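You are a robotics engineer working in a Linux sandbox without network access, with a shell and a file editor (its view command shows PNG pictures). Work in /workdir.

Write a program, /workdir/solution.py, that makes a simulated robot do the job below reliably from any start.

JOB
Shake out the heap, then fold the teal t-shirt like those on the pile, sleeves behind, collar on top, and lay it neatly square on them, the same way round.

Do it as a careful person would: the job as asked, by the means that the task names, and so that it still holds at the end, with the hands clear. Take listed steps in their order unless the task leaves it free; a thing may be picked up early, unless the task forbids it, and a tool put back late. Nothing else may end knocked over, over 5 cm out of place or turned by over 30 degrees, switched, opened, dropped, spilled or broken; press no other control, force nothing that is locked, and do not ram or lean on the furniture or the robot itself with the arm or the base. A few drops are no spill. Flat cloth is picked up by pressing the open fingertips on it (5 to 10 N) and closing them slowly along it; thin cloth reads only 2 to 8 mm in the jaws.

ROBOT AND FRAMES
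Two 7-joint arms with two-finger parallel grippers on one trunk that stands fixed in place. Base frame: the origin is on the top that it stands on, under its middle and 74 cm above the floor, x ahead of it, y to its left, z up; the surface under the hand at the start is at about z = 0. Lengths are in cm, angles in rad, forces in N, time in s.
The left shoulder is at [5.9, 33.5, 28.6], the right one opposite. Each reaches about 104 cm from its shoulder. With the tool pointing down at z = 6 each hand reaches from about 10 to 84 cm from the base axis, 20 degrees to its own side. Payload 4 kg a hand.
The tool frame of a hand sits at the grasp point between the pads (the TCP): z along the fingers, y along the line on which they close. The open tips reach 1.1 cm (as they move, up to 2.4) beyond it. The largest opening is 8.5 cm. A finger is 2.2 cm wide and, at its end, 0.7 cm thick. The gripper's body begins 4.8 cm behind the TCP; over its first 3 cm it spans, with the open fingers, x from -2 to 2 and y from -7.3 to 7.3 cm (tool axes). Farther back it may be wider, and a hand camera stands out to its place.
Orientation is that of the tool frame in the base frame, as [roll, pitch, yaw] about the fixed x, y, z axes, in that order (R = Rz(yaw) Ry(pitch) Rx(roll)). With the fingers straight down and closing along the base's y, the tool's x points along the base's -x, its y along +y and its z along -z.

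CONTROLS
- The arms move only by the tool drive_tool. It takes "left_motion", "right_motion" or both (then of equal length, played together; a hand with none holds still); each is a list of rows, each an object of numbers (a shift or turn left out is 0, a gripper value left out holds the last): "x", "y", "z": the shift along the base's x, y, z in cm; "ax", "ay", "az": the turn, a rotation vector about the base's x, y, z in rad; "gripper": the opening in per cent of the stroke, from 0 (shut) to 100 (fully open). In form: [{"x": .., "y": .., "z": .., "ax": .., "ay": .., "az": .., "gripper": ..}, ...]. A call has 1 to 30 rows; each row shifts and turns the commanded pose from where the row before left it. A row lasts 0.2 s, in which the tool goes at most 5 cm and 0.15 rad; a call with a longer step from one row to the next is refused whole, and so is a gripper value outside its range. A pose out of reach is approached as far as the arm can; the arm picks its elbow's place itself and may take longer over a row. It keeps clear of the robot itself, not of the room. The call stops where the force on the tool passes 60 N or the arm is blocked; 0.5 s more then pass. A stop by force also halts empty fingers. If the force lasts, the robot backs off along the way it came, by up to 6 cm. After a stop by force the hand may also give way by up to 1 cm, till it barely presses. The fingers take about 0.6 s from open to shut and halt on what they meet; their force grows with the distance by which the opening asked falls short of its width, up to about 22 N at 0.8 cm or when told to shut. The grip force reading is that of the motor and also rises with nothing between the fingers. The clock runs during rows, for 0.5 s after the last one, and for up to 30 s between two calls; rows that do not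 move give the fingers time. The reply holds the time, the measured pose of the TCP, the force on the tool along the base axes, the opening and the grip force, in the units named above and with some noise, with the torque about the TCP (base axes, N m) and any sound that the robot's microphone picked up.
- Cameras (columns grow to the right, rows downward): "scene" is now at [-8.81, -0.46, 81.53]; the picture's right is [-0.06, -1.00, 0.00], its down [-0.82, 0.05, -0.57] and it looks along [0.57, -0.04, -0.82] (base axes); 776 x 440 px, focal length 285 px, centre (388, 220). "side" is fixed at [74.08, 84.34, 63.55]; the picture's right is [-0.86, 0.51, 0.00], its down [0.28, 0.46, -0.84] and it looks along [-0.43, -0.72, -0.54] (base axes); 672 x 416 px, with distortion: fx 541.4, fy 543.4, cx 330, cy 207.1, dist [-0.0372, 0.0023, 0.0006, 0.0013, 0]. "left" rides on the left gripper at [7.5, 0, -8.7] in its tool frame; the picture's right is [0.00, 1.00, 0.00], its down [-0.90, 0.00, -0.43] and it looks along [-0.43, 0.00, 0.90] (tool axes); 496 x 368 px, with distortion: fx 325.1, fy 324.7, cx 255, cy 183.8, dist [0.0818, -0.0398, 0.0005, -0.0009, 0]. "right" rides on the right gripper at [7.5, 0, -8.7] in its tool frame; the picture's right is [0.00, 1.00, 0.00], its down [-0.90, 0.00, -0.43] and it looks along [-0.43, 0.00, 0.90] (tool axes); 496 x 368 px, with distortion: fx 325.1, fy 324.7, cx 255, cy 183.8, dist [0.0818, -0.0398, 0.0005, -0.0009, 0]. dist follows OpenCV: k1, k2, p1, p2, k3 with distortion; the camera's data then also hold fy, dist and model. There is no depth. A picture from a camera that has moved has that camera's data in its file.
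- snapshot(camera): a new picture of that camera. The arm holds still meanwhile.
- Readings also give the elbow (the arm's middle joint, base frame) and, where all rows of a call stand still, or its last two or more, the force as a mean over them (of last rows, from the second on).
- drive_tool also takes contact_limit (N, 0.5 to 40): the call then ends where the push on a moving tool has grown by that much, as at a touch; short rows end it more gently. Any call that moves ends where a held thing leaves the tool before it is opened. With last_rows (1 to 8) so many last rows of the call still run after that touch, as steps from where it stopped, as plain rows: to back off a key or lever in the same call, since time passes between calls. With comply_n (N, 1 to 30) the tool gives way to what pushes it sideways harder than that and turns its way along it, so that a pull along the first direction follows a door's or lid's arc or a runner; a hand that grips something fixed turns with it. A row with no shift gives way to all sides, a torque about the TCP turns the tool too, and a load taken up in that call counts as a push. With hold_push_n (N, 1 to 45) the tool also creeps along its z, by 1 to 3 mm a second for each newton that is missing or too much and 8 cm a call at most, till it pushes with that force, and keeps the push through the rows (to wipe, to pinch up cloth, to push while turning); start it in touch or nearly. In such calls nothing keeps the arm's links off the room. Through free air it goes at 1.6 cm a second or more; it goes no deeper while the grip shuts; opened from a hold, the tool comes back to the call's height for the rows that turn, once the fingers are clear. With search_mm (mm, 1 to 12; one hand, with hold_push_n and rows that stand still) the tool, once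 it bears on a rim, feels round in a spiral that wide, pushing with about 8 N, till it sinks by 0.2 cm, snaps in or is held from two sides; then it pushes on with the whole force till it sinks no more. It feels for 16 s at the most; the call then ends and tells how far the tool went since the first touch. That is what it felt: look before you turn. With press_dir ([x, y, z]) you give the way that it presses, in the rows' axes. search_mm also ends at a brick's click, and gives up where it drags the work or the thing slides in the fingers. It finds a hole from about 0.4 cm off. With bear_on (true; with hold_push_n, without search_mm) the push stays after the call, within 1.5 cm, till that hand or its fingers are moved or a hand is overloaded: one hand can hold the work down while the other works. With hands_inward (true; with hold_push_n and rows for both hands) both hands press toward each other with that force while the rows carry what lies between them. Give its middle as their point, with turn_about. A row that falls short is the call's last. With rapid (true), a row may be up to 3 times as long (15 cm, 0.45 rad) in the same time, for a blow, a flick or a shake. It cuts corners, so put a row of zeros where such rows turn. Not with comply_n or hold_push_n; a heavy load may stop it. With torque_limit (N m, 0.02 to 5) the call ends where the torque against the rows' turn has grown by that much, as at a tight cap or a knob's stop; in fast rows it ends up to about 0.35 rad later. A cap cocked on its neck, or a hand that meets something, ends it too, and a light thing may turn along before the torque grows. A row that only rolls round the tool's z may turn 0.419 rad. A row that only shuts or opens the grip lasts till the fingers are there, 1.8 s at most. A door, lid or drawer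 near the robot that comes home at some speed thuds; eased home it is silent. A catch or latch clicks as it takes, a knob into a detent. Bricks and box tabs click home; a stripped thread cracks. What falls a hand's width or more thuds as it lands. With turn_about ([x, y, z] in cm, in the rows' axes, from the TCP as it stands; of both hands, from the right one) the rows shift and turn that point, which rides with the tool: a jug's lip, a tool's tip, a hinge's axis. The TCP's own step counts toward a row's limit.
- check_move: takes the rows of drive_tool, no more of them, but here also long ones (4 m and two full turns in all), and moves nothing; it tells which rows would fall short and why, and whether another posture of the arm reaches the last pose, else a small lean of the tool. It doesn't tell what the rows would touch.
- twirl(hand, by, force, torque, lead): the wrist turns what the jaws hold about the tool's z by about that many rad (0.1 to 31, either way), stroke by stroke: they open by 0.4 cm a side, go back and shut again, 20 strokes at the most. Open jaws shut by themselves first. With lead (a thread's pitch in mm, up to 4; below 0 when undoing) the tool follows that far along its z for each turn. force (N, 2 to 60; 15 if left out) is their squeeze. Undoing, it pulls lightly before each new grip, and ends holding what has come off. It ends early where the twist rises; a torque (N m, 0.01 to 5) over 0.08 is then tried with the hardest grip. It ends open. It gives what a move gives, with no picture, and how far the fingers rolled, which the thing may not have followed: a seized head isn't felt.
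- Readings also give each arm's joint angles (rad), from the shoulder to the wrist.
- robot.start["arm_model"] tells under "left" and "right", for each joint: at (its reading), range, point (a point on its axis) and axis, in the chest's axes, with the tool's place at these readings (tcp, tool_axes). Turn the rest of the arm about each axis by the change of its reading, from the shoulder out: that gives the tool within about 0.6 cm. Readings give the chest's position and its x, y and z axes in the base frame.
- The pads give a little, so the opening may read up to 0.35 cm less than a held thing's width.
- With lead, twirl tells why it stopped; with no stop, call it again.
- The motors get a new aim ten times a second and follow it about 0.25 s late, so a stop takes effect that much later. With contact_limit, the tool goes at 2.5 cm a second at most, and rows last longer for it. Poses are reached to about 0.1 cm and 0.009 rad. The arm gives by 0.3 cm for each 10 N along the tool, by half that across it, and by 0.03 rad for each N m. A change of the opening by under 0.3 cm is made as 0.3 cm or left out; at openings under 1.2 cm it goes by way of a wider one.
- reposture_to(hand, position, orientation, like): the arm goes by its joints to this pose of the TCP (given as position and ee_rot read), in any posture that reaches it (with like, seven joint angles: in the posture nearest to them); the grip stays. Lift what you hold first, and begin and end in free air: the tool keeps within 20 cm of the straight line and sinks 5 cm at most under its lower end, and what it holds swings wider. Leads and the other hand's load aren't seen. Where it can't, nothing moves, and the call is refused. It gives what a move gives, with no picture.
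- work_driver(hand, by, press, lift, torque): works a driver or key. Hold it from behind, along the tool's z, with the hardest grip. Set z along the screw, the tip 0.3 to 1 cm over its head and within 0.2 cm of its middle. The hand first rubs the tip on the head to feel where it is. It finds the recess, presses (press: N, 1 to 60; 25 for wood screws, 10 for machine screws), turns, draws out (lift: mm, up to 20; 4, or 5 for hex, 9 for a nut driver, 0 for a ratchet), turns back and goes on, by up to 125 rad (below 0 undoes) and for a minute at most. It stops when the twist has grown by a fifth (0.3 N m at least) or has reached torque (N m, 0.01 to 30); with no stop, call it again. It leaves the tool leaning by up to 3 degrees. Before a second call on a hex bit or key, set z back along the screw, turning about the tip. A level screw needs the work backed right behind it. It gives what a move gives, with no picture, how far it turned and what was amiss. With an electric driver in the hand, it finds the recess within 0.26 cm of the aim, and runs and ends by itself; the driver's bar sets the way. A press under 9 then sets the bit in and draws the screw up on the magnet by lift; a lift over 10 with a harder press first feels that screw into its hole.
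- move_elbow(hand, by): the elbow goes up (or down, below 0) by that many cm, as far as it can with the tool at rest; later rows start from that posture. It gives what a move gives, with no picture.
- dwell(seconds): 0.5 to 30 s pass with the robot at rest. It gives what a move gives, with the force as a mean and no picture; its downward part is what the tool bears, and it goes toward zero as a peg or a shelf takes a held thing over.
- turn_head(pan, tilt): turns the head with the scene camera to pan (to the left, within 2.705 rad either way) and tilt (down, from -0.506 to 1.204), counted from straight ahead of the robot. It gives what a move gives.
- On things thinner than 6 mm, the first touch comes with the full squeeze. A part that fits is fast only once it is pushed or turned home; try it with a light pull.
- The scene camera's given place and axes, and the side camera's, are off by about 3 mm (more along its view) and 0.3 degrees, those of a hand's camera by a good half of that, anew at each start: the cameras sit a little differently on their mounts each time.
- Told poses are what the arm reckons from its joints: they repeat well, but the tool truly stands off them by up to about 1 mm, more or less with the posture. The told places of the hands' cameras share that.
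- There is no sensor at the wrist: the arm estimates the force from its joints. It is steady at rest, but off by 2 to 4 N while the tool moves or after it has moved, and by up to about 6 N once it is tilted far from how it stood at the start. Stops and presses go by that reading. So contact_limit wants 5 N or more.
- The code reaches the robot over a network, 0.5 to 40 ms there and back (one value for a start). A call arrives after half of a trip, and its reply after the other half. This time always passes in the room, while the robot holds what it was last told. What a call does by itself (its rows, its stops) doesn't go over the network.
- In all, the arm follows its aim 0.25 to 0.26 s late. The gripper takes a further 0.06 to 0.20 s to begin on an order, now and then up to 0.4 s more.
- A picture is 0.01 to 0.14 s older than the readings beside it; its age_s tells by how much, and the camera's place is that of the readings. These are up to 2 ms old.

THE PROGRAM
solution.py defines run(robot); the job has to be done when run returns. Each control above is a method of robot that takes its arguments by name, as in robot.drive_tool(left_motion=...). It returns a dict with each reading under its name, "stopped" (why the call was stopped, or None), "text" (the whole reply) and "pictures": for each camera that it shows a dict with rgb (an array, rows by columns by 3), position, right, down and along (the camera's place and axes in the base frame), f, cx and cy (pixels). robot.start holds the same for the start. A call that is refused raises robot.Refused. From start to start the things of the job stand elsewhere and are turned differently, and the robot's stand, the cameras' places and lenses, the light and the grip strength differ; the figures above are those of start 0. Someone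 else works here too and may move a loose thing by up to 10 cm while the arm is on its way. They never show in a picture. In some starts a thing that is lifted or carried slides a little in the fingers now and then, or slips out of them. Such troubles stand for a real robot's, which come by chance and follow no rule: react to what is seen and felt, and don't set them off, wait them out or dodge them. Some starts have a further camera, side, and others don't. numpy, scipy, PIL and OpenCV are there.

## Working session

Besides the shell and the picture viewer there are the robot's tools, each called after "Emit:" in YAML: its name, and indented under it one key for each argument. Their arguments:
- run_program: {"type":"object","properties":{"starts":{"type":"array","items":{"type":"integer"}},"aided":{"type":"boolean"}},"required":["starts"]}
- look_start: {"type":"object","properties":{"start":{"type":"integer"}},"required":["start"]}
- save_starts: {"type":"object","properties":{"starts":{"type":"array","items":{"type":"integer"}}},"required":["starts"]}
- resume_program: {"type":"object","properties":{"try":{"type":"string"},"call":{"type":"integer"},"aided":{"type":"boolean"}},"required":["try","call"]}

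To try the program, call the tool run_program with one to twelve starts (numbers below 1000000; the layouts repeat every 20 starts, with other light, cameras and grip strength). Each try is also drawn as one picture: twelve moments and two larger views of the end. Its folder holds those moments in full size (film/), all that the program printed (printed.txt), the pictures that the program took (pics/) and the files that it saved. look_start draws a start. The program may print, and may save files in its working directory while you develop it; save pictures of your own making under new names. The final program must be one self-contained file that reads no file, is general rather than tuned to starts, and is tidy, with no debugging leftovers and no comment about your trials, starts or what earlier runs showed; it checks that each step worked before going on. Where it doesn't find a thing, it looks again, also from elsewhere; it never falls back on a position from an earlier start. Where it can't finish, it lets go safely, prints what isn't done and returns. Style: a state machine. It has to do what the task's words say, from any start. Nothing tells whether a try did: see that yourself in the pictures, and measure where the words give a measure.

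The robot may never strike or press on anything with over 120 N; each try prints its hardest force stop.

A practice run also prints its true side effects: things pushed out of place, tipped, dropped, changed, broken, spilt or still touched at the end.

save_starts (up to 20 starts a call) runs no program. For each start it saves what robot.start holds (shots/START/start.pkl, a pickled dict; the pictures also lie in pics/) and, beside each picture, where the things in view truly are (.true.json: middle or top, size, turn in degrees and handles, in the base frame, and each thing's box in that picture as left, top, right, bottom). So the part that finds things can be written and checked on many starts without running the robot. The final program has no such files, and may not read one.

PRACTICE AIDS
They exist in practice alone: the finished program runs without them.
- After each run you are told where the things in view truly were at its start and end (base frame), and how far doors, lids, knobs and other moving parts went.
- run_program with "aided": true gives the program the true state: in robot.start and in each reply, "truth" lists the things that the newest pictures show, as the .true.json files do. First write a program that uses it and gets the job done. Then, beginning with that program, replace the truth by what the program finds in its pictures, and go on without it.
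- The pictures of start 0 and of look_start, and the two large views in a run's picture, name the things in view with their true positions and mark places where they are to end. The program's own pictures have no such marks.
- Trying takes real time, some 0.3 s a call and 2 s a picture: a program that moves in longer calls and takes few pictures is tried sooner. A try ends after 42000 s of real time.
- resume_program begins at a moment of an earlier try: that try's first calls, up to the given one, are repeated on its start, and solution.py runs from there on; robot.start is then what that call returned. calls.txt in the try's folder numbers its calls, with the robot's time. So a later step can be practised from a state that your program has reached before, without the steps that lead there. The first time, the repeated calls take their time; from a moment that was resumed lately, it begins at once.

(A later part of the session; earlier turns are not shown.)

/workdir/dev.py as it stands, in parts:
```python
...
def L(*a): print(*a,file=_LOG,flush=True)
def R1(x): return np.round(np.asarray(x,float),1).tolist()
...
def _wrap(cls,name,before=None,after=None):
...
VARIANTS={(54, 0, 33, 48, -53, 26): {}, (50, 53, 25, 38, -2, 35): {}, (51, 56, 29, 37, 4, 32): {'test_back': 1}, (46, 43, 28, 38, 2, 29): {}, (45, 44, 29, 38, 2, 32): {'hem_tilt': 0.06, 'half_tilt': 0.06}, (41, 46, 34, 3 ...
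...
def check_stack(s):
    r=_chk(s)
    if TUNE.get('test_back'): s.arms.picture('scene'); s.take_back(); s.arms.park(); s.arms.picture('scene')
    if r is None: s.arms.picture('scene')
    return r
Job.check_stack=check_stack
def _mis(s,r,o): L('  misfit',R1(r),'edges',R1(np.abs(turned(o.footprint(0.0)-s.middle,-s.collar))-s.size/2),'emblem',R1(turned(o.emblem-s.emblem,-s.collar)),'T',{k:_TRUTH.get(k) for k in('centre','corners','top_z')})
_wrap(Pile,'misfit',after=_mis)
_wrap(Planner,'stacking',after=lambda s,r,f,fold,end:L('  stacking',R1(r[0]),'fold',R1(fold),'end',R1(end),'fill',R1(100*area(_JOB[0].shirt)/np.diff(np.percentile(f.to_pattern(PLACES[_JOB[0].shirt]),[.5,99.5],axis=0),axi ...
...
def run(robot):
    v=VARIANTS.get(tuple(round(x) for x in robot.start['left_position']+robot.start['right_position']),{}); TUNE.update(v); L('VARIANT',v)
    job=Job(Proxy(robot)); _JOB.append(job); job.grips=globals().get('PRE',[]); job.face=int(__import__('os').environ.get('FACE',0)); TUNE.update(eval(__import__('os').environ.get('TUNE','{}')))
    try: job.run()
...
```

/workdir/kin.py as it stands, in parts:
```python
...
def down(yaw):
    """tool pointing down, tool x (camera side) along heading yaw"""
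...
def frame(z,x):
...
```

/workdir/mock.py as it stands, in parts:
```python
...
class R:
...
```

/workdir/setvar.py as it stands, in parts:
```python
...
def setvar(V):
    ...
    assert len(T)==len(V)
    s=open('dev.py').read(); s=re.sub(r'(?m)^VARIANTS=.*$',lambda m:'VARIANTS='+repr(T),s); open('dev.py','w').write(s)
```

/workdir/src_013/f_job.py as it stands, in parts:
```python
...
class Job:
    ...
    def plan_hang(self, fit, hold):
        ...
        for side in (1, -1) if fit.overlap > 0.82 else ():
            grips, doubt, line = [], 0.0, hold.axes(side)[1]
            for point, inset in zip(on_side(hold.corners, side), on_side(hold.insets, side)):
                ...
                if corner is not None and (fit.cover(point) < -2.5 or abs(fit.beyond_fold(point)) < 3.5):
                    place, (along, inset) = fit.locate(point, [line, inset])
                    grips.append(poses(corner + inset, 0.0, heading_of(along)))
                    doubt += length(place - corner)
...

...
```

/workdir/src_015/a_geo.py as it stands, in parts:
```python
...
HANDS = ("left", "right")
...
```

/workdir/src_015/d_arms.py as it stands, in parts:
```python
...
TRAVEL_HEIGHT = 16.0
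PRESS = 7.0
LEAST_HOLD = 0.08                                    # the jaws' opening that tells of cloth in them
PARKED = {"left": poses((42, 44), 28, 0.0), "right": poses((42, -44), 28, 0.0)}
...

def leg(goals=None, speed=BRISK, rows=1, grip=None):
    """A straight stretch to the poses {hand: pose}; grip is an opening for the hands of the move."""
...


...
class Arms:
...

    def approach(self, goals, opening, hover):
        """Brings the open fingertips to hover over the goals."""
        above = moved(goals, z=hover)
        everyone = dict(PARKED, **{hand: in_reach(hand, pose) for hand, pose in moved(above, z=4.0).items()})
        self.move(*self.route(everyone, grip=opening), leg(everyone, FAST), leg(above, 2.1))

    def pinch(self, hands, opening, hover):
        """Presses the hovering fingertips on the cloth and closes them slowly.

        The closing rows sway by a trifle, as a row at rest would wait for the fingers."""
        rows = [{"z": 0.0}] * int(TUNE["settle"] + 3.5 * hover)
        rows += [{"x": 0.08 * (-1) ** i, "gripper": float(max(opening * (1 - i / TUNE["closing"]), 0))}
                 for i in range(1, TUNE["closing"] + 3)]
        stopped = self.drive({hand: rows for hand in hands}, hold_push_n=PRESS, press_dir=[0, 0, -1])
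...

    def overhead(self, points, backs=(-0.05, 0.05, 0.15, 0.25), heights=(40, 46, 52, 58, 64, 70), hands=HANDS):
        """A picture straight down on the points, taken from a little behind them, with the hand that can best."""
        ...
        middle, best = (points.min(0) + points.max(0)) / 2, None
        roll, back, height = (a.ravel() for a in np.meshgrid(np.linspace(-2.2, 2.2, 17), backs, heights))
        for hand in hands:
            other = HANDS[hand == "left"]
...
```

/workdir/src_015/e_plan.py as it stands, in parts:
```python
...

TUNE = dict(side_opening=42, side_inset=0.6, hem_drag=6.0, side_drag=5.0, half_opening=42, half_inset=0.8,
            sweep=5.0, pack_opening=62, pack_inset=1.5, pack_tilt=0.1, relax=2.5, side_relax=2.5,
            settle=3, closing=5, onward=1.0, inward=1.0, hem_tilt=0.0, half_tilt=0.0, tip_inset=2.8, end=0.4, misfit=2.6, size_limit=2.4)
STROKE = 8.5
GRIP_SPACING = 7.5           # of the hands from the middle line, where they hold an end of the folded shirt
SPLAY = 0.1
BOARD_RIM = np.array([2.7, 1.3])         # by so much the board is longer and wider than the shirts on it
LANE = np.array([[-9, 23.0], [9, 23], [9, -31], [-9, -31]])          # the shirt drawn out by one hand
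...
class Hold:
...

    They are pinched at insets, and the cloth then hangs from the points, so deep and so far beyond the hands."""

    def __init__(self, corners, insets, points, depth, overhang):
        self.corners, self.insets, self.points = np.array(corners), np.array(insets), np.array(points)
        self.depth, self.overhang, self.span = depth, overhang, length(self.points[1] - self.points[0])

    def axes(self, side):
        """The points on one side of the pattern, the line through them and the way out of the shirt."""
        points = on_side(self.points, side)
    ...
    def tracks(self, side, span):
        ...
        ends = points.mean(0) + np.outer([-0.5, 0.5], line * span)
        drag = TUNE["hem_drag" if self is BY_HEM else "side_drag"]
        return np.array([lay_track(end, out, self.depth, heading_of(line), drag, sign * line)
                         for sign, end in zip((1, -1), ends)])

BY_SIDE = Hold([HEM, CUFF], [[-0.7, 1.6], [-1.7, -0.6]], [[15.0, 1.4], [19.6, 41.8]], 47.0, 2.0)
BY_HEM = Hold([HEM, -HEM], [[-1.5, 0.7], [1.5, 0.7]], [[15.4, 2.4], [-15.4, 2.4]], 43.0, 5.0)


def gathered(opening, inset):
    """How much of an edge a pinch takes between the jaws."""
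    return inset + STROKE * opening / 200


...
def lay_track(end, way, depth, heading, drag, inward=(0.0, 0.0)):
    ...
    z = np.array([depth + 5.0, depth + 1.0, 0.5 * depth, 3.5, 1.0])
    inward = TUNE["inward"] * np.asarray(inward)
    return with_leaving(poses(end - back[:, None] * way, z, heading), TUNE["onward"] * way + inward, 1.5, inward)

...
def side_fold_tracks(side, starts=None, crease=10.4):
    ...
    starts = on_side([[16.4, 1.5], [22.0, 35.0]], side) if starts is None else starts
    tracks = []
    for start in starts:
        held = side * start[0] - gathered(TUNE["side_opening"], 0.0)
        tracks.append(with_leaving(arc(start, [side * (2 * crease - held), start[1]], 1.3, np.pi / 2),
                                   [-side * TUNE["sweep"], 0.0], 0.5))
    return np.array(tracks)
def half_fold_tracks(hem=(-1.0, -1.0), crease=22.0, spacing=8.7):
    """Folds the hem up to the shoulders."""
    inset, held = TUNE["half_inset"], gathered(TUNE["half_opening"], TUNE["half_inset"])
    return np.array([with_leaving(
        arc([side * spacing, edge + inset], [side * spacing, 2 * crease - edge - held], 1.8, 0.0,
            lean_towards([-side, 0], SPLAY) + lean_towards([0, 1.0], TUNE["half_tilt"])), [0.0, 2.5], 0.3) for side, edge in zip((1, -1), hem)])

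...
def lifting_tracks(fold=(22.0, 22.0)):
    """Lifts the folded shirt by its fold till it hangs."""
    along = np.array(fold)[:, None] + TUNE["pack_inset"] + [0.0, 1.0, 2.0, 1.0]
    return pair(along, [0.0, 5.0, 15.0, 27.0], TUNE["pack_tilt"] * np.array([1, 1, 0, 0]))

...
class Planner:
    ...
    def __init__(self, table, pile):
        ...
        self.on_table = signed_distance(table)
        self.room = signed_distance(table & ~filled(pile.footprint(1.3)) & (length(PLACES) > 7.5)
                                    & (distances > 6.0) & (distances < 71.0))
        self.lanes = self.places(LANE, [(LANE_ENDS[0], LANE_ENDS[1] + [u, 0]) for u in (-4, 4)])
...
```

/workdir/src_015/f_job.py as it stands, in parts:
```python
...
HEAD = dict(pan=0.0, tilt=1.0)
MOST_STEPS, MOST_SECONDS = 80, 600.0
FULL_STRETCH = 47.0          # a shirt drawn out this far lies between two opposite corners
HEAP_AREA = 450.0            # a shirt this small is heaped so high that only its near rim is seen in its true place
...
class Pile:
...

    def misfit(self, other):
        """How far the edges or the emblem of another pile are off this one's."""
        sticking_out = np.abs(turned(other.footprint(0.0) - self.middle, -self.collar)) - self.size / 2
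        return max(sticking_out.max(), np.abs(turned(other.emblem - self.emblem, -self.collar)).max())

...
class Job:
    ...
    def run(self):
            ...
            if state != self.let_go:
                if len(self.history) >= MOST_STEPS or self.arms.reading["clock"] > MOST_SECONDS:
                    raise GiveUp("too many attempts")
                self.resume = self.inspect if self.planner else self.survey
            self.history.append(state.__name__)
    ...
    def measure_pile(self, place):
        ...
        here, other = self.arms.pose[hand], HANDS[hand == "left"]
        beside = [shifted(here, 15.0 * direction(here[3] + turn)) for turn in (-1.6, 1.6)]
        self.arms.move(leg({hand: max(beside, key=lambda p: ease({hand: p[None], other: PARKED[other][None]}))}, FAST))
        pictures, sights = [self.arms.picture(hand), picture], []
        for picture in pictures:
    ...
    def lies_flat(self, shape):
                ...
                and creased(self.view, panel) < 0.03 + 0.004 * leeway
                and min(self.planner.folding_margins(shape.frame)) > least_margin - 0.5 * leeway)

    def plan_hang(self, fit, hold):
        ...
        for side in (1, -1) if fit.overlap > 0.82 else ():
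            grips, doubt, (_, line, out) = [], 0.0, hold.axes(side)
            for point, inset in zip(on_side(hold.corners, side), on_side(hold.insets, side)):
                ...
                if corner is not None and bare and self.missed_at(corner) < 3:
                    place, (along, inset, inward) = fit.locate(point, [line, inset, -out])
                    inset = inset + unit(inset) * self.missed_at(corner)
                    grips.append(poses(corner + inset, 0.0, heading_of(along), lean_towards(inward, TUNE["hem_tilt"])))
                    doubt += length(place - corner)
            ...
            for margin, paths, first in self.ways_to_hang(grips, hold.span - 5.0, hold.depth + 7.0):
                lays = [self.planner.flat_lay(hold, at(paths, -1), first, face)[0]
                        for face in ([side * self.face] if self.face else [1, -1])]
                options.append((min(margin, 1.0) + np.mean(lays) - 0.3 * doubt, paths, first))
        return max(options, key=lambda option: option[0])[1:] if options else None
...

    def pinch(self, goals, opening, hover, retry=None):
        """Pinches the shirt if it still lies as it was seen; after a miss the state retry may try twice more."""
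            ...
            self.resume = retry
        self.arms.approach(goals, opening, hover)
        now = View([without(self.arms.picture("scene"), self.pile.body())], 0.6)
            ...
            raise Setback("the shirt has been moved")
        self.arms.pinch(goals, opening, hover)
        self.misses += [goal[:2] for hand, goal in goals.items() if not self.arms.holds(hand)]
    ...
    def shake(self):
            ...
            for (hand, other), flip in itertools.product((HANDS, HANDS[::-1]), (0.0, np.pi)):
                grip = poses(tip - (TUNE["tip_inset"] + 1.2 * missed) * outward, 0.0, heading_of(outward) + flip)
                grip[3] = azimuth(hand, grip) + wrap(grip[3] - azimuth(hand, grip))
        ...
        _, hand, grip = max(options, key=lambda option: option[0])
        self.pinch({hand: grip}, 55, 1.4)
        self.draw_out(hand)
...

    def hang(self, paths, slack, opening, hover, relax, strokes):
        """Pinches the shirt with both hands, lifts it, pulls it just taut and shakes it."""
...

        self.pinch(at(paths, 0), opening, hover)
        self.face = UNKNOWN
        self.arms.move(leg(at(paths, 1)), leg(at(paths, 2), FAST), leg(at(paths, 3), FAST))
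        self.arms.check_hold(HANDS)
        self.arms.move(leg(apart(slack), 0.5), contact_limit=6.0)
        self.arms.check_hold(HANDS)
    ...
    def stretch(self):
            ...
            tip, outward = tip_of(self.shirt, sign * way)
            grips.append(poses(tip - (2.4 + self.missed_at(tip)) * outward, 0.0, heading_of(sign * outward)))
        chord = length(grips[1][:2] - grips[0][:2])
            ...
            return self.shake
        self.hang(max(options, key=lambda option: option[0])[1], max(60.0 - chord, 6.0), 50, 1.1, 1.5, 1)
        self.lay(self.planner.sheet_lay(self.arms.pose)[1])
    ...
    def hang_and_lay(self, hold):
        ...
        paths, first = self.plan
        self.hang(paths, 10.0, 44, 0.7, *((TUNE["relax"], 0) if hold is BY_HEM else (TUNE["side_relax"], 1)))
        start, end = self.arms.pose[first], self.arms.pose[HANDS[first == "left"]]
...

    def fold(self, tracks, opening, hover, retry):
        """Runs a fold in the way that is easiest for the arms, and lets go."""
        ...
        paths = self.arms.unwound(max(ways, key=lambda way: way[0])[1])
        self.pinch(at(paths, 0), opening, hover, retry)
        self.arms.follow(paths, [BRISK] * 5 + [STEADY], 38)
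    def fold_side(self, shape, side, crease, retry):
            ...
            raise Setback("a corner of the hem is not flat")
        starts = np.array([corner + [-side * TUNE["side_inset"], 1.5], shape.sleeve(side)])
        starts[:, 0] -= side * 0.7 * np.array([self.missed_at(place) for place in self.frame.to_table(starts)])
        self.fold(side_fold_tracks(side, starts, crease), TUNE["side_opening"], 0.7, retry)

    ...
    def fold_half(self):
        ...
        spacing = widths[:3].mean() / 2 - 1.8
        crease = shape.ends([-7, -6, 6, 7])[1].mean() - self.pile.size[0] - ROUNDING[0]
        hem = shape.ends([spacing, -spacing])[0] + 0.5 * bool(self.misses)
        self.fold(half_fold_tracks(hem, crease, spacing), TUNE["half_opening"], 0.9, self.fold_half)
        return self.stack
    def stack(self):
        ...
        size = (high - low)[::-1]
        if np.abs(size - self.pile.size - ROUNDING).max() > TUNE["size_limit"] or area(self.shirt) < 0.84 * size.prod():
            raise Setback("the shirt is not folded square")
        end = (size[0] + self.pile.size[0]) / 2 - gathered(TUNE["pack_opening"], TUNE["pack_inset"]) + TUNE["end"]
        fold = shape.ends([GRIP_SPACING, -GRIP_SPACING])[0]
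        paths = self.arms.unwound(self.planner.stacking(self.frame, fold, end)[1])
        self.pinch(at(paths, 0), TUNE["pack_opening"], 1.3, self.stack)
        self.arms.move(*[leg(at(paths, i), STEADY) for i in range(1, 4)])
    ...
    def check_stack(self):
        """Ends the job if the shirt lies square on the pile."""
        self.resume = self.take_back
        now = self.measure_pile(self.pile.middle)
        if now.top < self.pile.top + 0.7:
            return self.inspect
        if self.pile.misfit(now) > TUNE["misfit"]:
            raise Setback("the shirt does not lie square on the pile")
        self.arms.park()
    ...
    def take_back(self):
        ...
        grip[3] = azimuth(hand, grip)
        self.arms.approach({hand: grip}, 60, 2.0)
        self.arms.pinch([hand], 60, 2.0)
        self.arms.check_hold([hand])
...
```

```bash
cd /workdir; python3 - <<'EOF'
import re
def edit(path,*pairs):
    s=open(path).read()
    for a,b in pairs:
        assert s.count(a)==1,(path,s.count(a),a)
        s=s.replace(a,b)
    open(path,'w').write(s)

edit('src/d_arms.py',
('''PRESS = 7.0
''','''STROKE, PRESS, CLOSING_ROWS = 8.5, 7.0, 8
'''),
('''def leg(goals=None''','''class Pinch:
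    """A way to pinch cloth: the jaws' opening in per cent, their height before they press, and the inset from the edge."""

    def __init__(self, opening, hover, inset=0.0):
        self.opening, self.hover, self.inset = opening, hover, inset
        self.half_width = STROKE * opening / 200
        self.gathered = inset + self.half_width          # how much of the edge it takes between the jaws


def leg(goals=None'''),
('''    def approach(self, goals, opening, hover):
        """Brings the open fingertips to hover over the goals."""
        above = moved(goals, z=hover)
        everyone = dict(PARKED, **{hand: in_reach(hand, pose) for hand, pose in moved(above, z=4.0).items()})
        self.move(*self.route(everyone, grip=opening), leg(everyone, FAST), leg(above, 2.1))

    def pinch(self, hands, opening, hover):''','''    def approach(self, goals, pinch):
        """Brings the open fingertips to hover over the goals, with the elbows up."""
        above = moved(goals, z=pinch.hover)
        everyone = dict(PARKED, **{hand: in_reach(hand, pose) for hand, pose in moved(above, z=4.0).items()})
        self.move(*self.route(everyone, grip=pinch.opening), leg(everyone, FAST), leg(above, 2.1))
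        for hand in goals:
            wrist = above[hand][:3] - WRIST_TO_TIP * pointing(above[hand][4:])
            if self.twisted(hand) and elbow_for(hand, wrist)[2] > self.reading[hand + "_elbow"][2] + 3.0:
                self.reading = self.robot.move_elbow(hand=hand, by=30.0)

    def pinch(self, hands, pinch):'''),
('''        rows = [{"z": 0.0}] * int(TUNE["settle"] + 3.5 * hover)
        rows += [{"x": 0.08 * (-1) ** i, "gripper": float(max(opening * (1 - i / TUNE["closing"]), 0))}
                 for i in range(1, TUNE["closing"] + 3)]''','''        rows = [{"z": 0.0}] * int(4 + 3.5 * pinch.hover)
        rows += [{"x": 0.08 * (-1) ** i, "gripper": max(pinch.opening * (1 - i / CLOSING_ROWS), 0.0)}
                 for i in range(1, CLOSING_ROWS + 3)]'''),
('''    def overhead(self, points, backs=(-0.05, 0.05, 0.15, 0.25), heights=(40, 46, 52, 58, 64, 70), hands=HANDS):''',
 '''    def overhead(self, points, heights=(40, 46, 52, 58, 64, 70)):'''),
('''        roll, back, height = (a.ravel() for a in np.meshgrid(np.linspace(-2.2, 2.2, 17), backs, heights))
        for hand in hands:''','''        choices = np.meshgrid(np.linspace(-2.2, 2.2, 17), np.linspace(-0.05, 0.25, 4), heights)
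        roll, back, height = (choice.ravel() for choice in choices)
        for hand in HANDS:'''),
)

edit('src/e_plan.py',
('''TUNE = dict(side_opening=42, side_inset=0.6, hem_drag=6.0, side_drag=5.0, half_opening=42, half_inset=0.8,
            sweep=5.0, pack_opening=62, pack_inset=1.5, pack_tilt=0.1, relax=2.5, side_relax=2.5,
            settle=3, closing=5, onward=1.0, inward=1.0, hem_tilt=0.0, half_tilt=0.0, tip_inset=2.8, end=0.4, misfit=2.6, size_limit=2.4)
STROKE = 8.5
''','''AT_TIP, AT_END, AT_CORNER = Pinch(55, 1.4, 2.8), Pinch(50, 1.1, 2.4), Pinch(44, 0.7)
AT_SIDE, AT_HEM, AT_FOLD, ON_PILE = Pinch(42, 0.7, 0.6), Pinch(42, 0.9, 0.8), Pinch(62, 1.3, 1.5), Pinch(60, 2.0)
'''),
('''SPLAY = 0.1
''','''SPLAY = 0.1                  # the lean that keeps the wrists apart there
'''),
('''    They are pinched at insets, and the cloth then hangs from the points, so deep and so far beyond the hands."""

    def __init__(self, corners, insets, points, depth, overhang):
        self.corners, self.insets, self.points = np.array(corners), np.array(insets), np.array(points)
        self.depth, self.overhang, self.span = depth, overhang, length(self.points[1] - self.points[0])
''','''    They are pinched at insets, and the cloth then hangs from the points, so deep and so far beyond the hands.
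    It is pulled no wider than widest, shaken with so many strokes and dragged so far as it is laid down."""

    def __init__(self, corners, insets, points, depth, overhang, widest, strokes, drag):
        self.corners, self.insets, self.points = np.array(corners), np.array(insets), np.array(points)
        self.depth, self.overhang, self.span = depth, overhang, length(self.points[1] - self.points[0])
        self.widest, self.strokes, self.drag = widest, strokes, drag
'''),
('''        drag = TUNE["hem_drag" if self is BY_HEM else "side_drag"]
        return np.array([lay_track(end, out, self.depth, heading_of(line), drag, sign * line)''',
'''        return np.array([lay_track(end, out, self.depth, heading_of(line), self.drag, sign * line)'''),
('''[[15.0, 1.4], [19.6, 41.8]], 47.0, 2.0)''','''[[15.0, 1.4], [19.6, 41.8]],
               depth=47.0, overhang=2.0, widest=42.0, strokes=1, drag=5.0)'''),
('''[[15.4, 2.4], [-15.4, 2.4]], 43.0, 5.0)


def gathered(opening, inset):
    """How much of an edge a pinch takes between the jaws."""
    return inset + STROKE * opening / 200
''','''[[15.4, 2.4], [-15.4, 2.4]],
              depth=43.0, overhang=5.0, widest=35.0, strokes=0, drag=6.0)
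'''),
('''    inward = TUNE["inward"] * np.asarray(inward)
    return with_leaving(poses(end - back[:, None] * way, z, heading), TUNE["onward"] * way + inward, 1.5, inward)''',
'''    return with_leaving(poses(end - back[:, None] * way, z, heading), way + inward, 1.5, inward)'''),
('''gathered(TUNE["side_opening"], 0.0)''','''AT_SIDE.half_width'''),
('''[-side * TUNE["sweep"], 0.0]''','''[-side * 5.0, 0.0]'''),
('''    inset, held = TUNE["half_inset"], gathered(TUNE["half_opening"], TUNE["half_inset"])
    return np.array([with_leaving(
        arc([side * spacing, edge + inset], [side * spacing, 2 * crease - edge - held], 1.8, 0.0,
            lean_towards([-side, 0], SPLAY) + lean_towards([0, 1.0], TUNE["half_tilt"])), [0.0, 2.5], 0.3) for side, edge in zip((1, -1), hem)])''',
'''    tracks = []
    for side, edge in zip((1, -1), hem):
        start, end = [side * spacing, edge + AT_HEM.inset], [side * spacing, 2 * crease - edge - AT_HEM.gathered]
        tracks.append(with_leaving(arc(start, end, 1.8, 0.0, lean_towards([-side, 0], SPLAY)), [0.0, 2.5], 0.3))
    return np.array(tracks)'''),
('''TUNE["pack_inset"] + [0.0''','''AT_FOLD.inset + [0.0'''),
('''TUNE["pack_tilt"] * np.array([1, 1, 0, 0])''','''[0.1, 0.1, 0.0, 0.0]'''),
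)

edit('src/f_job.py',
('''MOST_STEPS, MOST_SECONDS = 80, 600.0
''','''MOST_STEPS, MOST_SHAKES, MOST_SECONDS = 100, 10, 800.0
'''),
('''    def misfit(self, other):
        """How far the edges or the emblem of another pile are off this one's."""
        sticking_out = np.abs(turned(other.footprint(0.0) - self.middle, -self.collar)) - self.size / 2
        return max(sticking_out.max(), np.abs(turned(other.emblem - self.emblem, -self.collar)).max())''',
'''    def matches(self, other):
        """Whether another pile has this one's edges, and its emblem about where this one has it."""
        sticking_out = np.abs(turned(other.footprint(0.0) - self.middle, -self.collar)) - self.size / 2
        return sticking_out.max() < 2.6 and length(other.emblem - self.emblem) < 5.6'''),
('''                if len(self.history) >= MOST_STEPS or self.arms.reading["clock"] > MOST_SECONDS:
                    raise GiveUp("too many attempts")
''','''                late = state in (self.shake, self.stretch) and self.arms.reading["clock"] > MOST_SECONDS
                if late or len(self.history) >= MOST_STEPS or self.history.count("shake") > MOST_SHAKES:
                    raise GiveUp("too many attempts")
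'''),
('''        beside = [shifted(here, 15.0 * direction(here[3] + turn)) for turn in (-1.6, 1.6)]
        self.arms.move(leg({hand: max(beside, key=lambda p: ease({hand: p[None], other: PARKED[other][None]}))}, FAST))
''','''        turns = np.array([-2.4, -1.6, 1.6, 2.4, np.pi])
        beside = shifted(here, 15.0 * direction(here[3] + turns))
        margins = ease({hand: beside[:, None], other: PARKED[other][None, None]})
        self.arms.move(leg({hand: beside[np.argmax(np.minimum(margins, 5.0) - np.abs(turns))]}, FAST))
'''),
('''                and min(self.planner.folding_margins(shape.frame)) > least_margin - 0.5 * leeway)''',
'''                and abs(wrap(shape.frame.neck - self.planner.best_flat.neck)) < 0.6 + 0.4 * leeway
                and min(self.planner.folding_margins(shape.frame)) > least_margin - 0.5 * leeway)'''),
('''                    place, (along, inset, inward) = fit.locate(point, [line, inset, -out])''','''                    place, (along, inset) = fit.locate(point, [line, inset])'''),
('''heading_of(along), lean_towards(inward, TUNE["hem_tilt"])))''','''heading_of(along)))'''),
('''grips, doubt, (_, line, out) = [], 0.0, hold.axes(side)''','''grips, doubt, line = [], 0.0, hold.axes(side)[1]'''),
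('''                lays = [self.planner.flat_lay(hold, at(paths, -1), first, face)[0]
                        for face in ([side * self.face] if self.face else [1, -1])]
                options.append((min(margin, 1.0) + np.mean(lays) - 0.3 * doubt, paths, first))''',
'''                lays = {face: self.planner.flat_lay(hold, at(paths, -1), first, side * face)[0] for face in (DOWN, UP)}
                worth = np.mean([max(lays[face], lays[-face] - 3.0) for face in ([self.face] if self.face else lays)])
                options.append((min(margin, 1.0) + worth - 0.3 * doubt, paths, first))'''),
('''    def pinch(self, goals, opening, hover, retry=None):''','''    def pinch(self, goals, pinch, retry=None):'''),
('''        self.arms.approach(goals, opening, hover)''','''        self.arms.approach(goals, pinch)'''),
('''        self.arms.pinch(goals, opening, hover)''','''        self.arms.pinch(goals, pinch)'''),
('''TUNE["tip_inset"]''','''AT_TIP.inset'''),
('''self.pinch({hand: grip}, 55, 1.4)''','''self.pinch({hand: grip}, AT_TIP)'''),
('''    def hang(self, paths, slack, opening, hover, relax, strokes):''','''    def hang(self, paths, pinch, widest, relax, strokes):'''),
('''        self.pinch(at(paths, 0), opening, hover)
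        self.face = UNKNOWN''','''        self.pinch(at(paths, 0), pinch)
        self.face = UNKNOWN'''),
('''        self.arms.move(leg(apart(slack), 0.5), contact_limit=6.0)''','''        span = length(self.arms.pose["left"][:2] - self.arms.pose["right"][:2])
        self.arms.move(leg(apart(max(widest - span, relax)), 0.5), contact_limit=6.0)'''),
('''(2.4 + self.missed_at(tip))''','''(AT_END.inset + self.missed_at(tip))'''),
('''[1], max(60.0 - chord, 6.0), 50, 1.1, 1.5, 1)''','''[1], AT_END, 55.5, 1.5, 1)'''),
('''        self.hang(paths, 10.0, 44, 0.7, *((TUNE["relax"], 0) if hold is BY_HEM else (TUNE["side_relax"], 1)))''','''        self.hang(paths, AT_CORNER, hold.widest, 2.5, hold.strokes)'''),
('''    def fold(self, tracks, opening, hover, retry):''','''    def fold(self, tracks, pinch, retry):'''),
('''        self.pinch(at(paths, 0), opening, hover, retry)''','''        self.pinch(at(paths, 0), pinch, retry)'''),
('''TUNE["side_inset"]''','''AT_SIDE.inset'''),
('''TUNE["side_opening"], 0.7, retry)''','''AT_SIDE, retry)'''),
('''self.pile.size[0] - ROUNDING[0]
''','''self.pile.size[0] - ROUNDING[0] - 0.6
'''),
('''TUNE["half_opening"], 0.9, self.fold_half)''','''AT_HEM, self.fold_half)'''),
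('''TUNE["size_limit"]''','''2.4'''),
('''- gathered(TUNE["pack_opening"], TUNE["pack_inset"]) + TUNE["end"]''','''- AT_FOLD.gathered + 0.8'''),
('''TUNE["pack_opening"], 1.3, self.stack)''','''AT_FOLD, self.stack)'''),
('''        self.resume = self.take_back
        now''','''        self.resume = self.take_back if self.history[-3] == "check_stack" else self.check_stack
        now'''),
('''        if self.pile.misfit(now) > TUNE["misfit"]:
            raise''','''        if not self.pile.matches(now):
            raise'''),
('''        self.arms.approach({hand: grip}, 60, 2.0)
        self.arms.pinch([hand], 60, 2.0)''','''        self.arms.approach({hand: grip}, ON_PILE)
        self.arms.pinch([hand], ON_PILE)'''),
)
EOF
grep -n "TUNE" src/*.py; cat mock.py | head -120
```

```text
import pickle,sys,os,json,runpy,numpy as np,cv2
sys.path.insert(0,'/workdir')
from kin import *
import vis
from scipy.spatial import Delaunay
HALF=np.array([[17,0],[17,26.5],[20.6,25.2],[27.5,33],[16.3,41.8],[6.5,45.5],[2.5,44]]); PAT=np.r_[HALF,HALF[::-1]*[-1,1]]
FLAT=eval(os.environ.get('FLAT','None'))
class Cloth:
    def __init__(s,c,seed,FLAT=None):
        rim=np.concatenate([np.linspace(a,b,int(np.linalg.norm(b-a)/2)+1,endpoint=False) for a,b in zip(PAT,np.roll(PAT,-1,0))])
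        ins=lambda p:cv2.pointPolygonTest(PAT.astype(np.float32),(float(p[0]),float(p[1])),True)
        g=[(u+(j%2),v) for j,v in enumerate(np.arange(0,46,1.75)) for u in np.arange(-28,28,2.)]
        s.uv=np.r_[rim,[p for p in g if ins(p)>1.0]]; t=Delaunay(s.uv).simplices; s.t=np.array([k for k in t if ins(s.uv[k].mean(0))>0.05])
        e=np.unique(np.sort(np.r_[s.t[:,:2],s.t[:,1:],s.t[:,::2]],1),axis=0); D=np.linalg.norm(s.uv[:,None]-s.uv,axis=2)
        b=np.argwhere(np.triu((D>3.2)&(D<3.7))); s.e=np.r_[e,b]; s.k=np.r_[np.ones(len(e)),np.full(len(b),0.004)]; s.l=D[s.e[:,0],s.e[:,1]]; s.D=D
        r=np.random.RandomState(seed); s.x=np.c_[s.uv-[0,23],np.full(len(s.uv),.3)]
        for i in range(0 if FLAT else 4):
            a=r.rand()*6.28; n=np.array([np.cos(a),np.sin(a),0]); s.x-=np.r_[s.x.mean(0)[:2],0]; d=s.x@n-r.rand()*4; m=d>0; s.x[m]-=2*d[m,None]*n; s.x[m,2]+=.01
        s.x[:,:2]+=c[:2]-s.x[:,:2].mean(0)
        if FLAT: a=np.radians(FLAT[2]-90); s.x[:,:2]=(s.uv-[0,23])@np.array([[np.cos(a),np.sin(a)],[-np.sin(a),np.cos(a)]])+FLAT[:2]
        s.v=np.zeros_like(s.x); s.held={}; s.order=r.rand(len(s.x))*0; s.time=0
        import scipy.sparse as sp
        n=len(s.e); s.G=sp.csr_matrix((np.r_[np.ones(n),-np.ones(n)],(np.r_[np.arange(n),np.arange(n)],np.r_[s.e[:,0],s.e[:,1]]))); s.GT=s.G.T.tocsr()
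    def step(s,tips0,tips1,floor):
        if not s.held and np.abs(s.v).max()<1: return
        N=100; dt=.2/N
        for i in range(N):
            s.v[:,2]-=981*dt; s.v*=0.992; p=s.x+s.v*dt
            for it in range(3):
                for h,(idx,off) in s.held.items(): p[idx]=tips0[h][0]+(tips1[h][0]-tips0[h][0])*(i+1)/N+off@tips1[h][1].T
                d=s.G@p; L=np.sqrt((d*d).sum(1))+1e-9; p-=s.GT@(d*(s.k*(L-s.l)/L*0.25)[:,None])
            fl=floor(p); pen=fl-p[:,2]; m=(pen>0)&(s.x[:,2]>fl-1); dxy=(p-s.x)[m,:2]; n=np.linalg.norm(dxy,axis=1)+1e-9
            p[m,:2]-=dxy*np.minimum(1,0.9*pen[m]/n)[:,None]; p[m,2]=fl[m]
            s.v=(p-s.x)/dt; s.x=p
        s.time+=.2; s.order[s.x[:,2]>floor(s.x)+.7]=s.time
class R:
    class Refused(Exception): pass
    def __init__(s,i,seed):
        s.start=pickle.load(open(f'/workdir/shots/{i}/start.pkl','rb')); T=json.load(open(f'/workdir/shots/{i}/pics/000_scene.true.json'))['things']
        s.s=dict(s.start,text=''); s.arm={h:Arm(s.start['arm_model'][h],np.array(s.start['chest position'])) for h in('left','right')}
        s.c=Cloth(np.array(T[0]['centre']),seed); s.pc=np.array(T[1]['centre'][:2]); s.pa=np.radians(T[1]['yaw']+90); s.cams=s.start['pictures']; s.n=0
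        s.table=np.array([[81,-7],[23,-63],[-65,26],[-7,82.]]) if i==6 else np.array([[83,10],[-5,-78],[-65,-18],[23,70.]])
        s.turn_head(0,1); s.ax=np.array([[np.cos(s.pa),np.sin(s.pa)],[-np.sin(s.pa),np.cos(s.pa)]])
    def floor(s,p):
        q=np.abs((p[:,:2]-s.pc)@s.ax.T); return np.where((q[:,0]<12.2)&(q[:,1]<10.7),5.2,0.3)
    def pose(s,h): return np.array(s.s[h+'_position']),Rot.from_euler('xyz',s.s[h+'_ee_rot']).as_matrix()
    def tips(s): return {h:(s.pose(h)[0]+2.4*s.pose(h)[1][:,2],s.pose(h)[1]) for h in('left','right')}
    def drive_tool(s,left_motion=None,right_motion=None,rapid=False,contact_limit=None,hold_push_n=None,**k):
        M={h:m for h,m in(('left',left_motion),('right',right_motion)) if m}; n=len(next(iter(M.values()))); assert n<=30 and all(len(m)==n for m in M.values()); s.s['stopped']=None
        json.dumps(M)
        for i in range(n):
            t0=s.tips()
            for h,rows in M.items():
                r=rows[i]; p,Rm=s.pose(h); q=np.array(s.s[h+'_joint angles'])
                d=np.array([r.get(a,0) for a in 'xyz']); w=np.array([r.get('a'+a,0) for a in 'xyz'])
                assert np.linalg.norm(d)<=(15 if rapid else 5) and np.linalg.norm(w)<=(.45 if rapid else .15)
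                p=p+d; Rm=rotv(w)@Rm
                if hold_push_n: p[2]=(s.floor(p[None])[0]+0.1)-2.4*Rm[2,2]
                q0=q.copy(); q0[2]=0; q,e=s.arm[h].ik(p,Rm,q,q0=q0)
                if e>0.02: print('IK short',s.n,h,p.round(1),round(e,2),q.round(2))
                s.s[h+'_position']=p.tolist(); s.s[h+'_ee_rot']=Rot.from_matrix(Rm).as_euler('xyz').tolist(); s.s[h+'_joint angles']=q.tolist(); s.s[h+'_elbow']=s.arm[h].fk(q)[2][3].tolist()
                if 'gripper' in r:
                    assert 0<=r['gripper']<=100
                    if r['gripper']==0 and h not in s.c.held and s.s[h+'_grip_width']>0:
                        l=(s.c.x-(p+2.4*Rm[:,2]))@Rm; idx=np.where((np.abs(l[:,0])<1.6)&(np.abs(l[:,1])<2.2)&(np.abs(l[:,2])<2.5))[0]
                        s.s[h+'_grip_width']=0.4 if len(idx) else 0
                        if len(idx):
                            d=s.c.x[idx]-s.c.x.mean(0); far=l[idx,1]*np.sign(l[:,1].mean()); off=np.c_[l[idx,0],np.zeros(len(idx)),-(far.max()-far)*0.8-0.3]; s.c.held[h]=(idx,off)
                    elif r['gripper']>0: s.c.held.pop(h,None); s.s[h+'_grip_width']=r['gripper']*.085
            s.c.step(t0,s.tips(),s.floor); s.s['clock']+=.2
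            if contact_limit and len(s.c.held)==2:
                a,b=[v[0] for v in s.c.held.values()]
                if (np.linalg.norm(s.c.x[a][:,None]-s.c.x[b],axis=2)-s.c.D[np.ix_(a,b)]).max()>1: s.s['stopped']='contact'; break
        for i in range(2): s.c.step(s.tips(),s.tips(),s.floor)
        s.s['clock']+=.5; s.n+=1; return dict(s.s)
    def snapshot(s,camera):
        c=dict(s.cams[camera]); s.n+=1; s.k=getattr(s,'k',0)+1
        if FLAT and s.k==5: s.c=Cloth(np.zeros(3),0,FLAT)
        if camera in('left','right'):
            p,Rm=s.pose(camera); c.update(position=p+Rm@[7.5,0,-8.7],right=Rm@[0,1,0],down=Rm@[-.902,0,-.432],along=Rm@[-.432,0,.902])
        im=np.zeros_like(c['rgb']); im[:]=(150,60,50)
        def poly(P,col):
            u,v=vis.project(dict(c,dist=None) if len(P)>30 else c,P)
            if u.min()>-9e3: cv2.fillPoly(im,[(np.c_[u,v]*16).astype(np.int32)],col,shift=4)
        T=np.concatenate([np.linspace(a,b,10) for a,b in zip(s.table,np.roll(s.table,-1,0))]); T[:,0]=np.maximum(T[:,0],-20); T=np.c_[T,np.zeros(len(T))]
        u,v=vis.project(dict(c,dist=None),T); k=u>-9e3; cv2.fillConvexPoly(im,cv2.convexHull(np.c_[u,v][k].astype(np.int32)),(140,160,158))
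        box=np.array([[1,1],[1,-1],[-1,-1],[-1,1.]]); W=lambda q,z:np.c_[s.pc+q@s.ax,np.full(len(q),z)]
        poly(W(box*[14.2,11.5],.8),(200,155,100))
        for z in np.arange(1,5,.5): poly(W(box*[12.2,10.7],z),(30,120,128))
        a=np.linspace(0,6.28,20); poly(W(np.c_[np.cos(a),np.sin(a)]*4-[3.4,0],4.6),(225,200,40))
        X=s.c.x[s.c.t]; U=s.c.uv[s.c.t]; nrm=np.cross(X[:,1]-X[:,0],X[:,2]-X[:,0]); sg=np.sign(np.cross(np.c_[U[:,1]-U[:,0],np.zeros(len(U))],np.c_[U[:,2]-U[:,0],np.zeros(len(U))])[:,2])
        front=(nrm*(c['position']-X[:,0])).sum(1)*sg<0; u,v=vis.project(c,X); ord_=np.argsort(X[:,:,2].mean(1).round(0)+1e-4*s.c.order[s.c.t].mean(1))
        for k in ord_:
            if u[k].min()>-9e3: cv2.fillConvexPoly(im,(np.c_[u[k],v[k]]*16).astype(np.int32),(225,200,40) if front[k] and np.linalg.norm(U[k].mean(0)-[0,30])<4 else ((35,135,140) if front[k] else (28,115,122)),shift=4)
        if camera in('left','right'): im[235:,:135]=20; im[235:,375:]=20
        c['rgb']=im; vis.save(f'pics/{s.n:03d}_{camera}.png',im); a={}; a['pictures']={camera:c}
        K=lambda p:s.c.x[np.argmin(np.linalg.norm(s.c.uv-p,axis=1))].round(1).tolist()
        a['truth']=[dict(name='teal t-shirt',own_corners=[K(p) for p in([17,0],[-17,0],[27.5,33],[-27.5,33])],neck=K([0,44]),lies_open=0,top_z=0)]; return a
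    def turn_head(s,pan,tilt):
        c=dict(s.cams['scene']); f=np.array([np.cos(pan),np.sin(pan),0]); z=np.array([0,0,1.])
        c.update(position=np.array([-9.1,0,81.2]),right=np.cross(f,z),along=f*np.cos(tilt)-z*np.sin(tilt),down=-f*np.sin(tilt)-z*np.cos(tilt)); s.cams=dict(s.cams,scene=c); s.n+=1; return dict(s.s)
    def reposture_to(s,hand,position,orientation,like):
        q,e=s.arm[hand].ik(np.array(position),Rot.from_euler('xyz',orientation).as_matrix(),np.array(like)); print('reposture',hand,q.round(2),round(e,3))
        s.s[hand+'_position']=list(position); s.s[hand+'_ee_rot']=list(orientation); s.s[hand+'_joint angles']=q.tolist(); s.s[hand+'_elbow']=s.arm[hand].fk(q)[2][3].tolist(); s.s['clock']+=2; s.n+=1; return dict(s.s)
    def dwell(s,seconds): return dict(s.s)
if __name__=='__main__':
    d=f'/workdir/runs/mock_{sys.argv[1]}_{sys.argv[2]}'; os.system(f'rm -rf {d}; mkdir -p {d}/pics'); os.chdir(d)
    runpy.run_path('/workdir/solution.py',init_globals=dict(PRE=[np.zeros(2)]*2 if FLAT else []))['run'](R(int(sys.argv[1]),int(sys.argv[2])))
```

```bash
cd /workdir; python3 - <<'EOF'
def edit(path,*pairs):
    s=open(path).read()
    for a,b in pairs:
        assert s.count(a)==1,(path,s.count(a),a)
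        s=s.replace(a,b)
    open(path,'w').write(s)
edit('src/e_plan.py',
('''        self.room = signed_distance(table & ~filled(pile.footprint(1.3)) & (length(PLACES) > 7.5)
                                    & (distances > 6.0) & (distances < 71.0))''',
'''        self.room = signed_distance(table & ~filled(pile.footprint(1.3)) & (length(PLACES) > 7.5)
                                    & (PLACES[..., 0] > 0.0) & (distances > 6.0) & (distances < 71.0))'''))
edit('dev.py',
("    if TUNE.get('test_back'): s.arms.picture('scene'); s.take_back(); s.arms.park(); s.arms.picture('scene')\n",""),
("L('  misfit',R1(r),","L('  matches',bool(r),"),("_wrap(Pile,'misfit'","_wrap(Pile,'matches'"),
("TUNE.update(v);","globals().update(v);"),(" TUNE.update(eval(__import__('os').environ.get('TUNE','{}')))",""))
import re
s=open('dev.py').read(); s=re.sub(r'(?m)^VARIANTS=.*$','VARIANTS={}',s); open('dev.py','w').write(s)
EOF
python3 t17.py 6,13
```

```text
6 best merits lanes,sheets,flats,spreads [np.float64(-0.2), np.float64(-4.1), np.float64(-5.1), np.float64(-0.7)] fold [ 1.1 -3.2  1.   1.2 10.8] [35. 11.] 50.0 right
  lane left [  9. -13.  59.] [49. 27.] 4.0
  lane right [18. 12. 59.] [ 33. -43.] 3.0
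13 best merits lanes,sheets,flats,spreads [np.float64(2.9), np.float64(-0.4), np.float64(-1.8), np.float64(2.1)] fold [ 2.4  5.4  2.8  1.2 11.5] [35. -5.] 135.0 left
  lane left [ 25. -17.  59.] [65. 23.] 5.4
  lane right [10.  7. 59.] [67.  7.] 4.8
```

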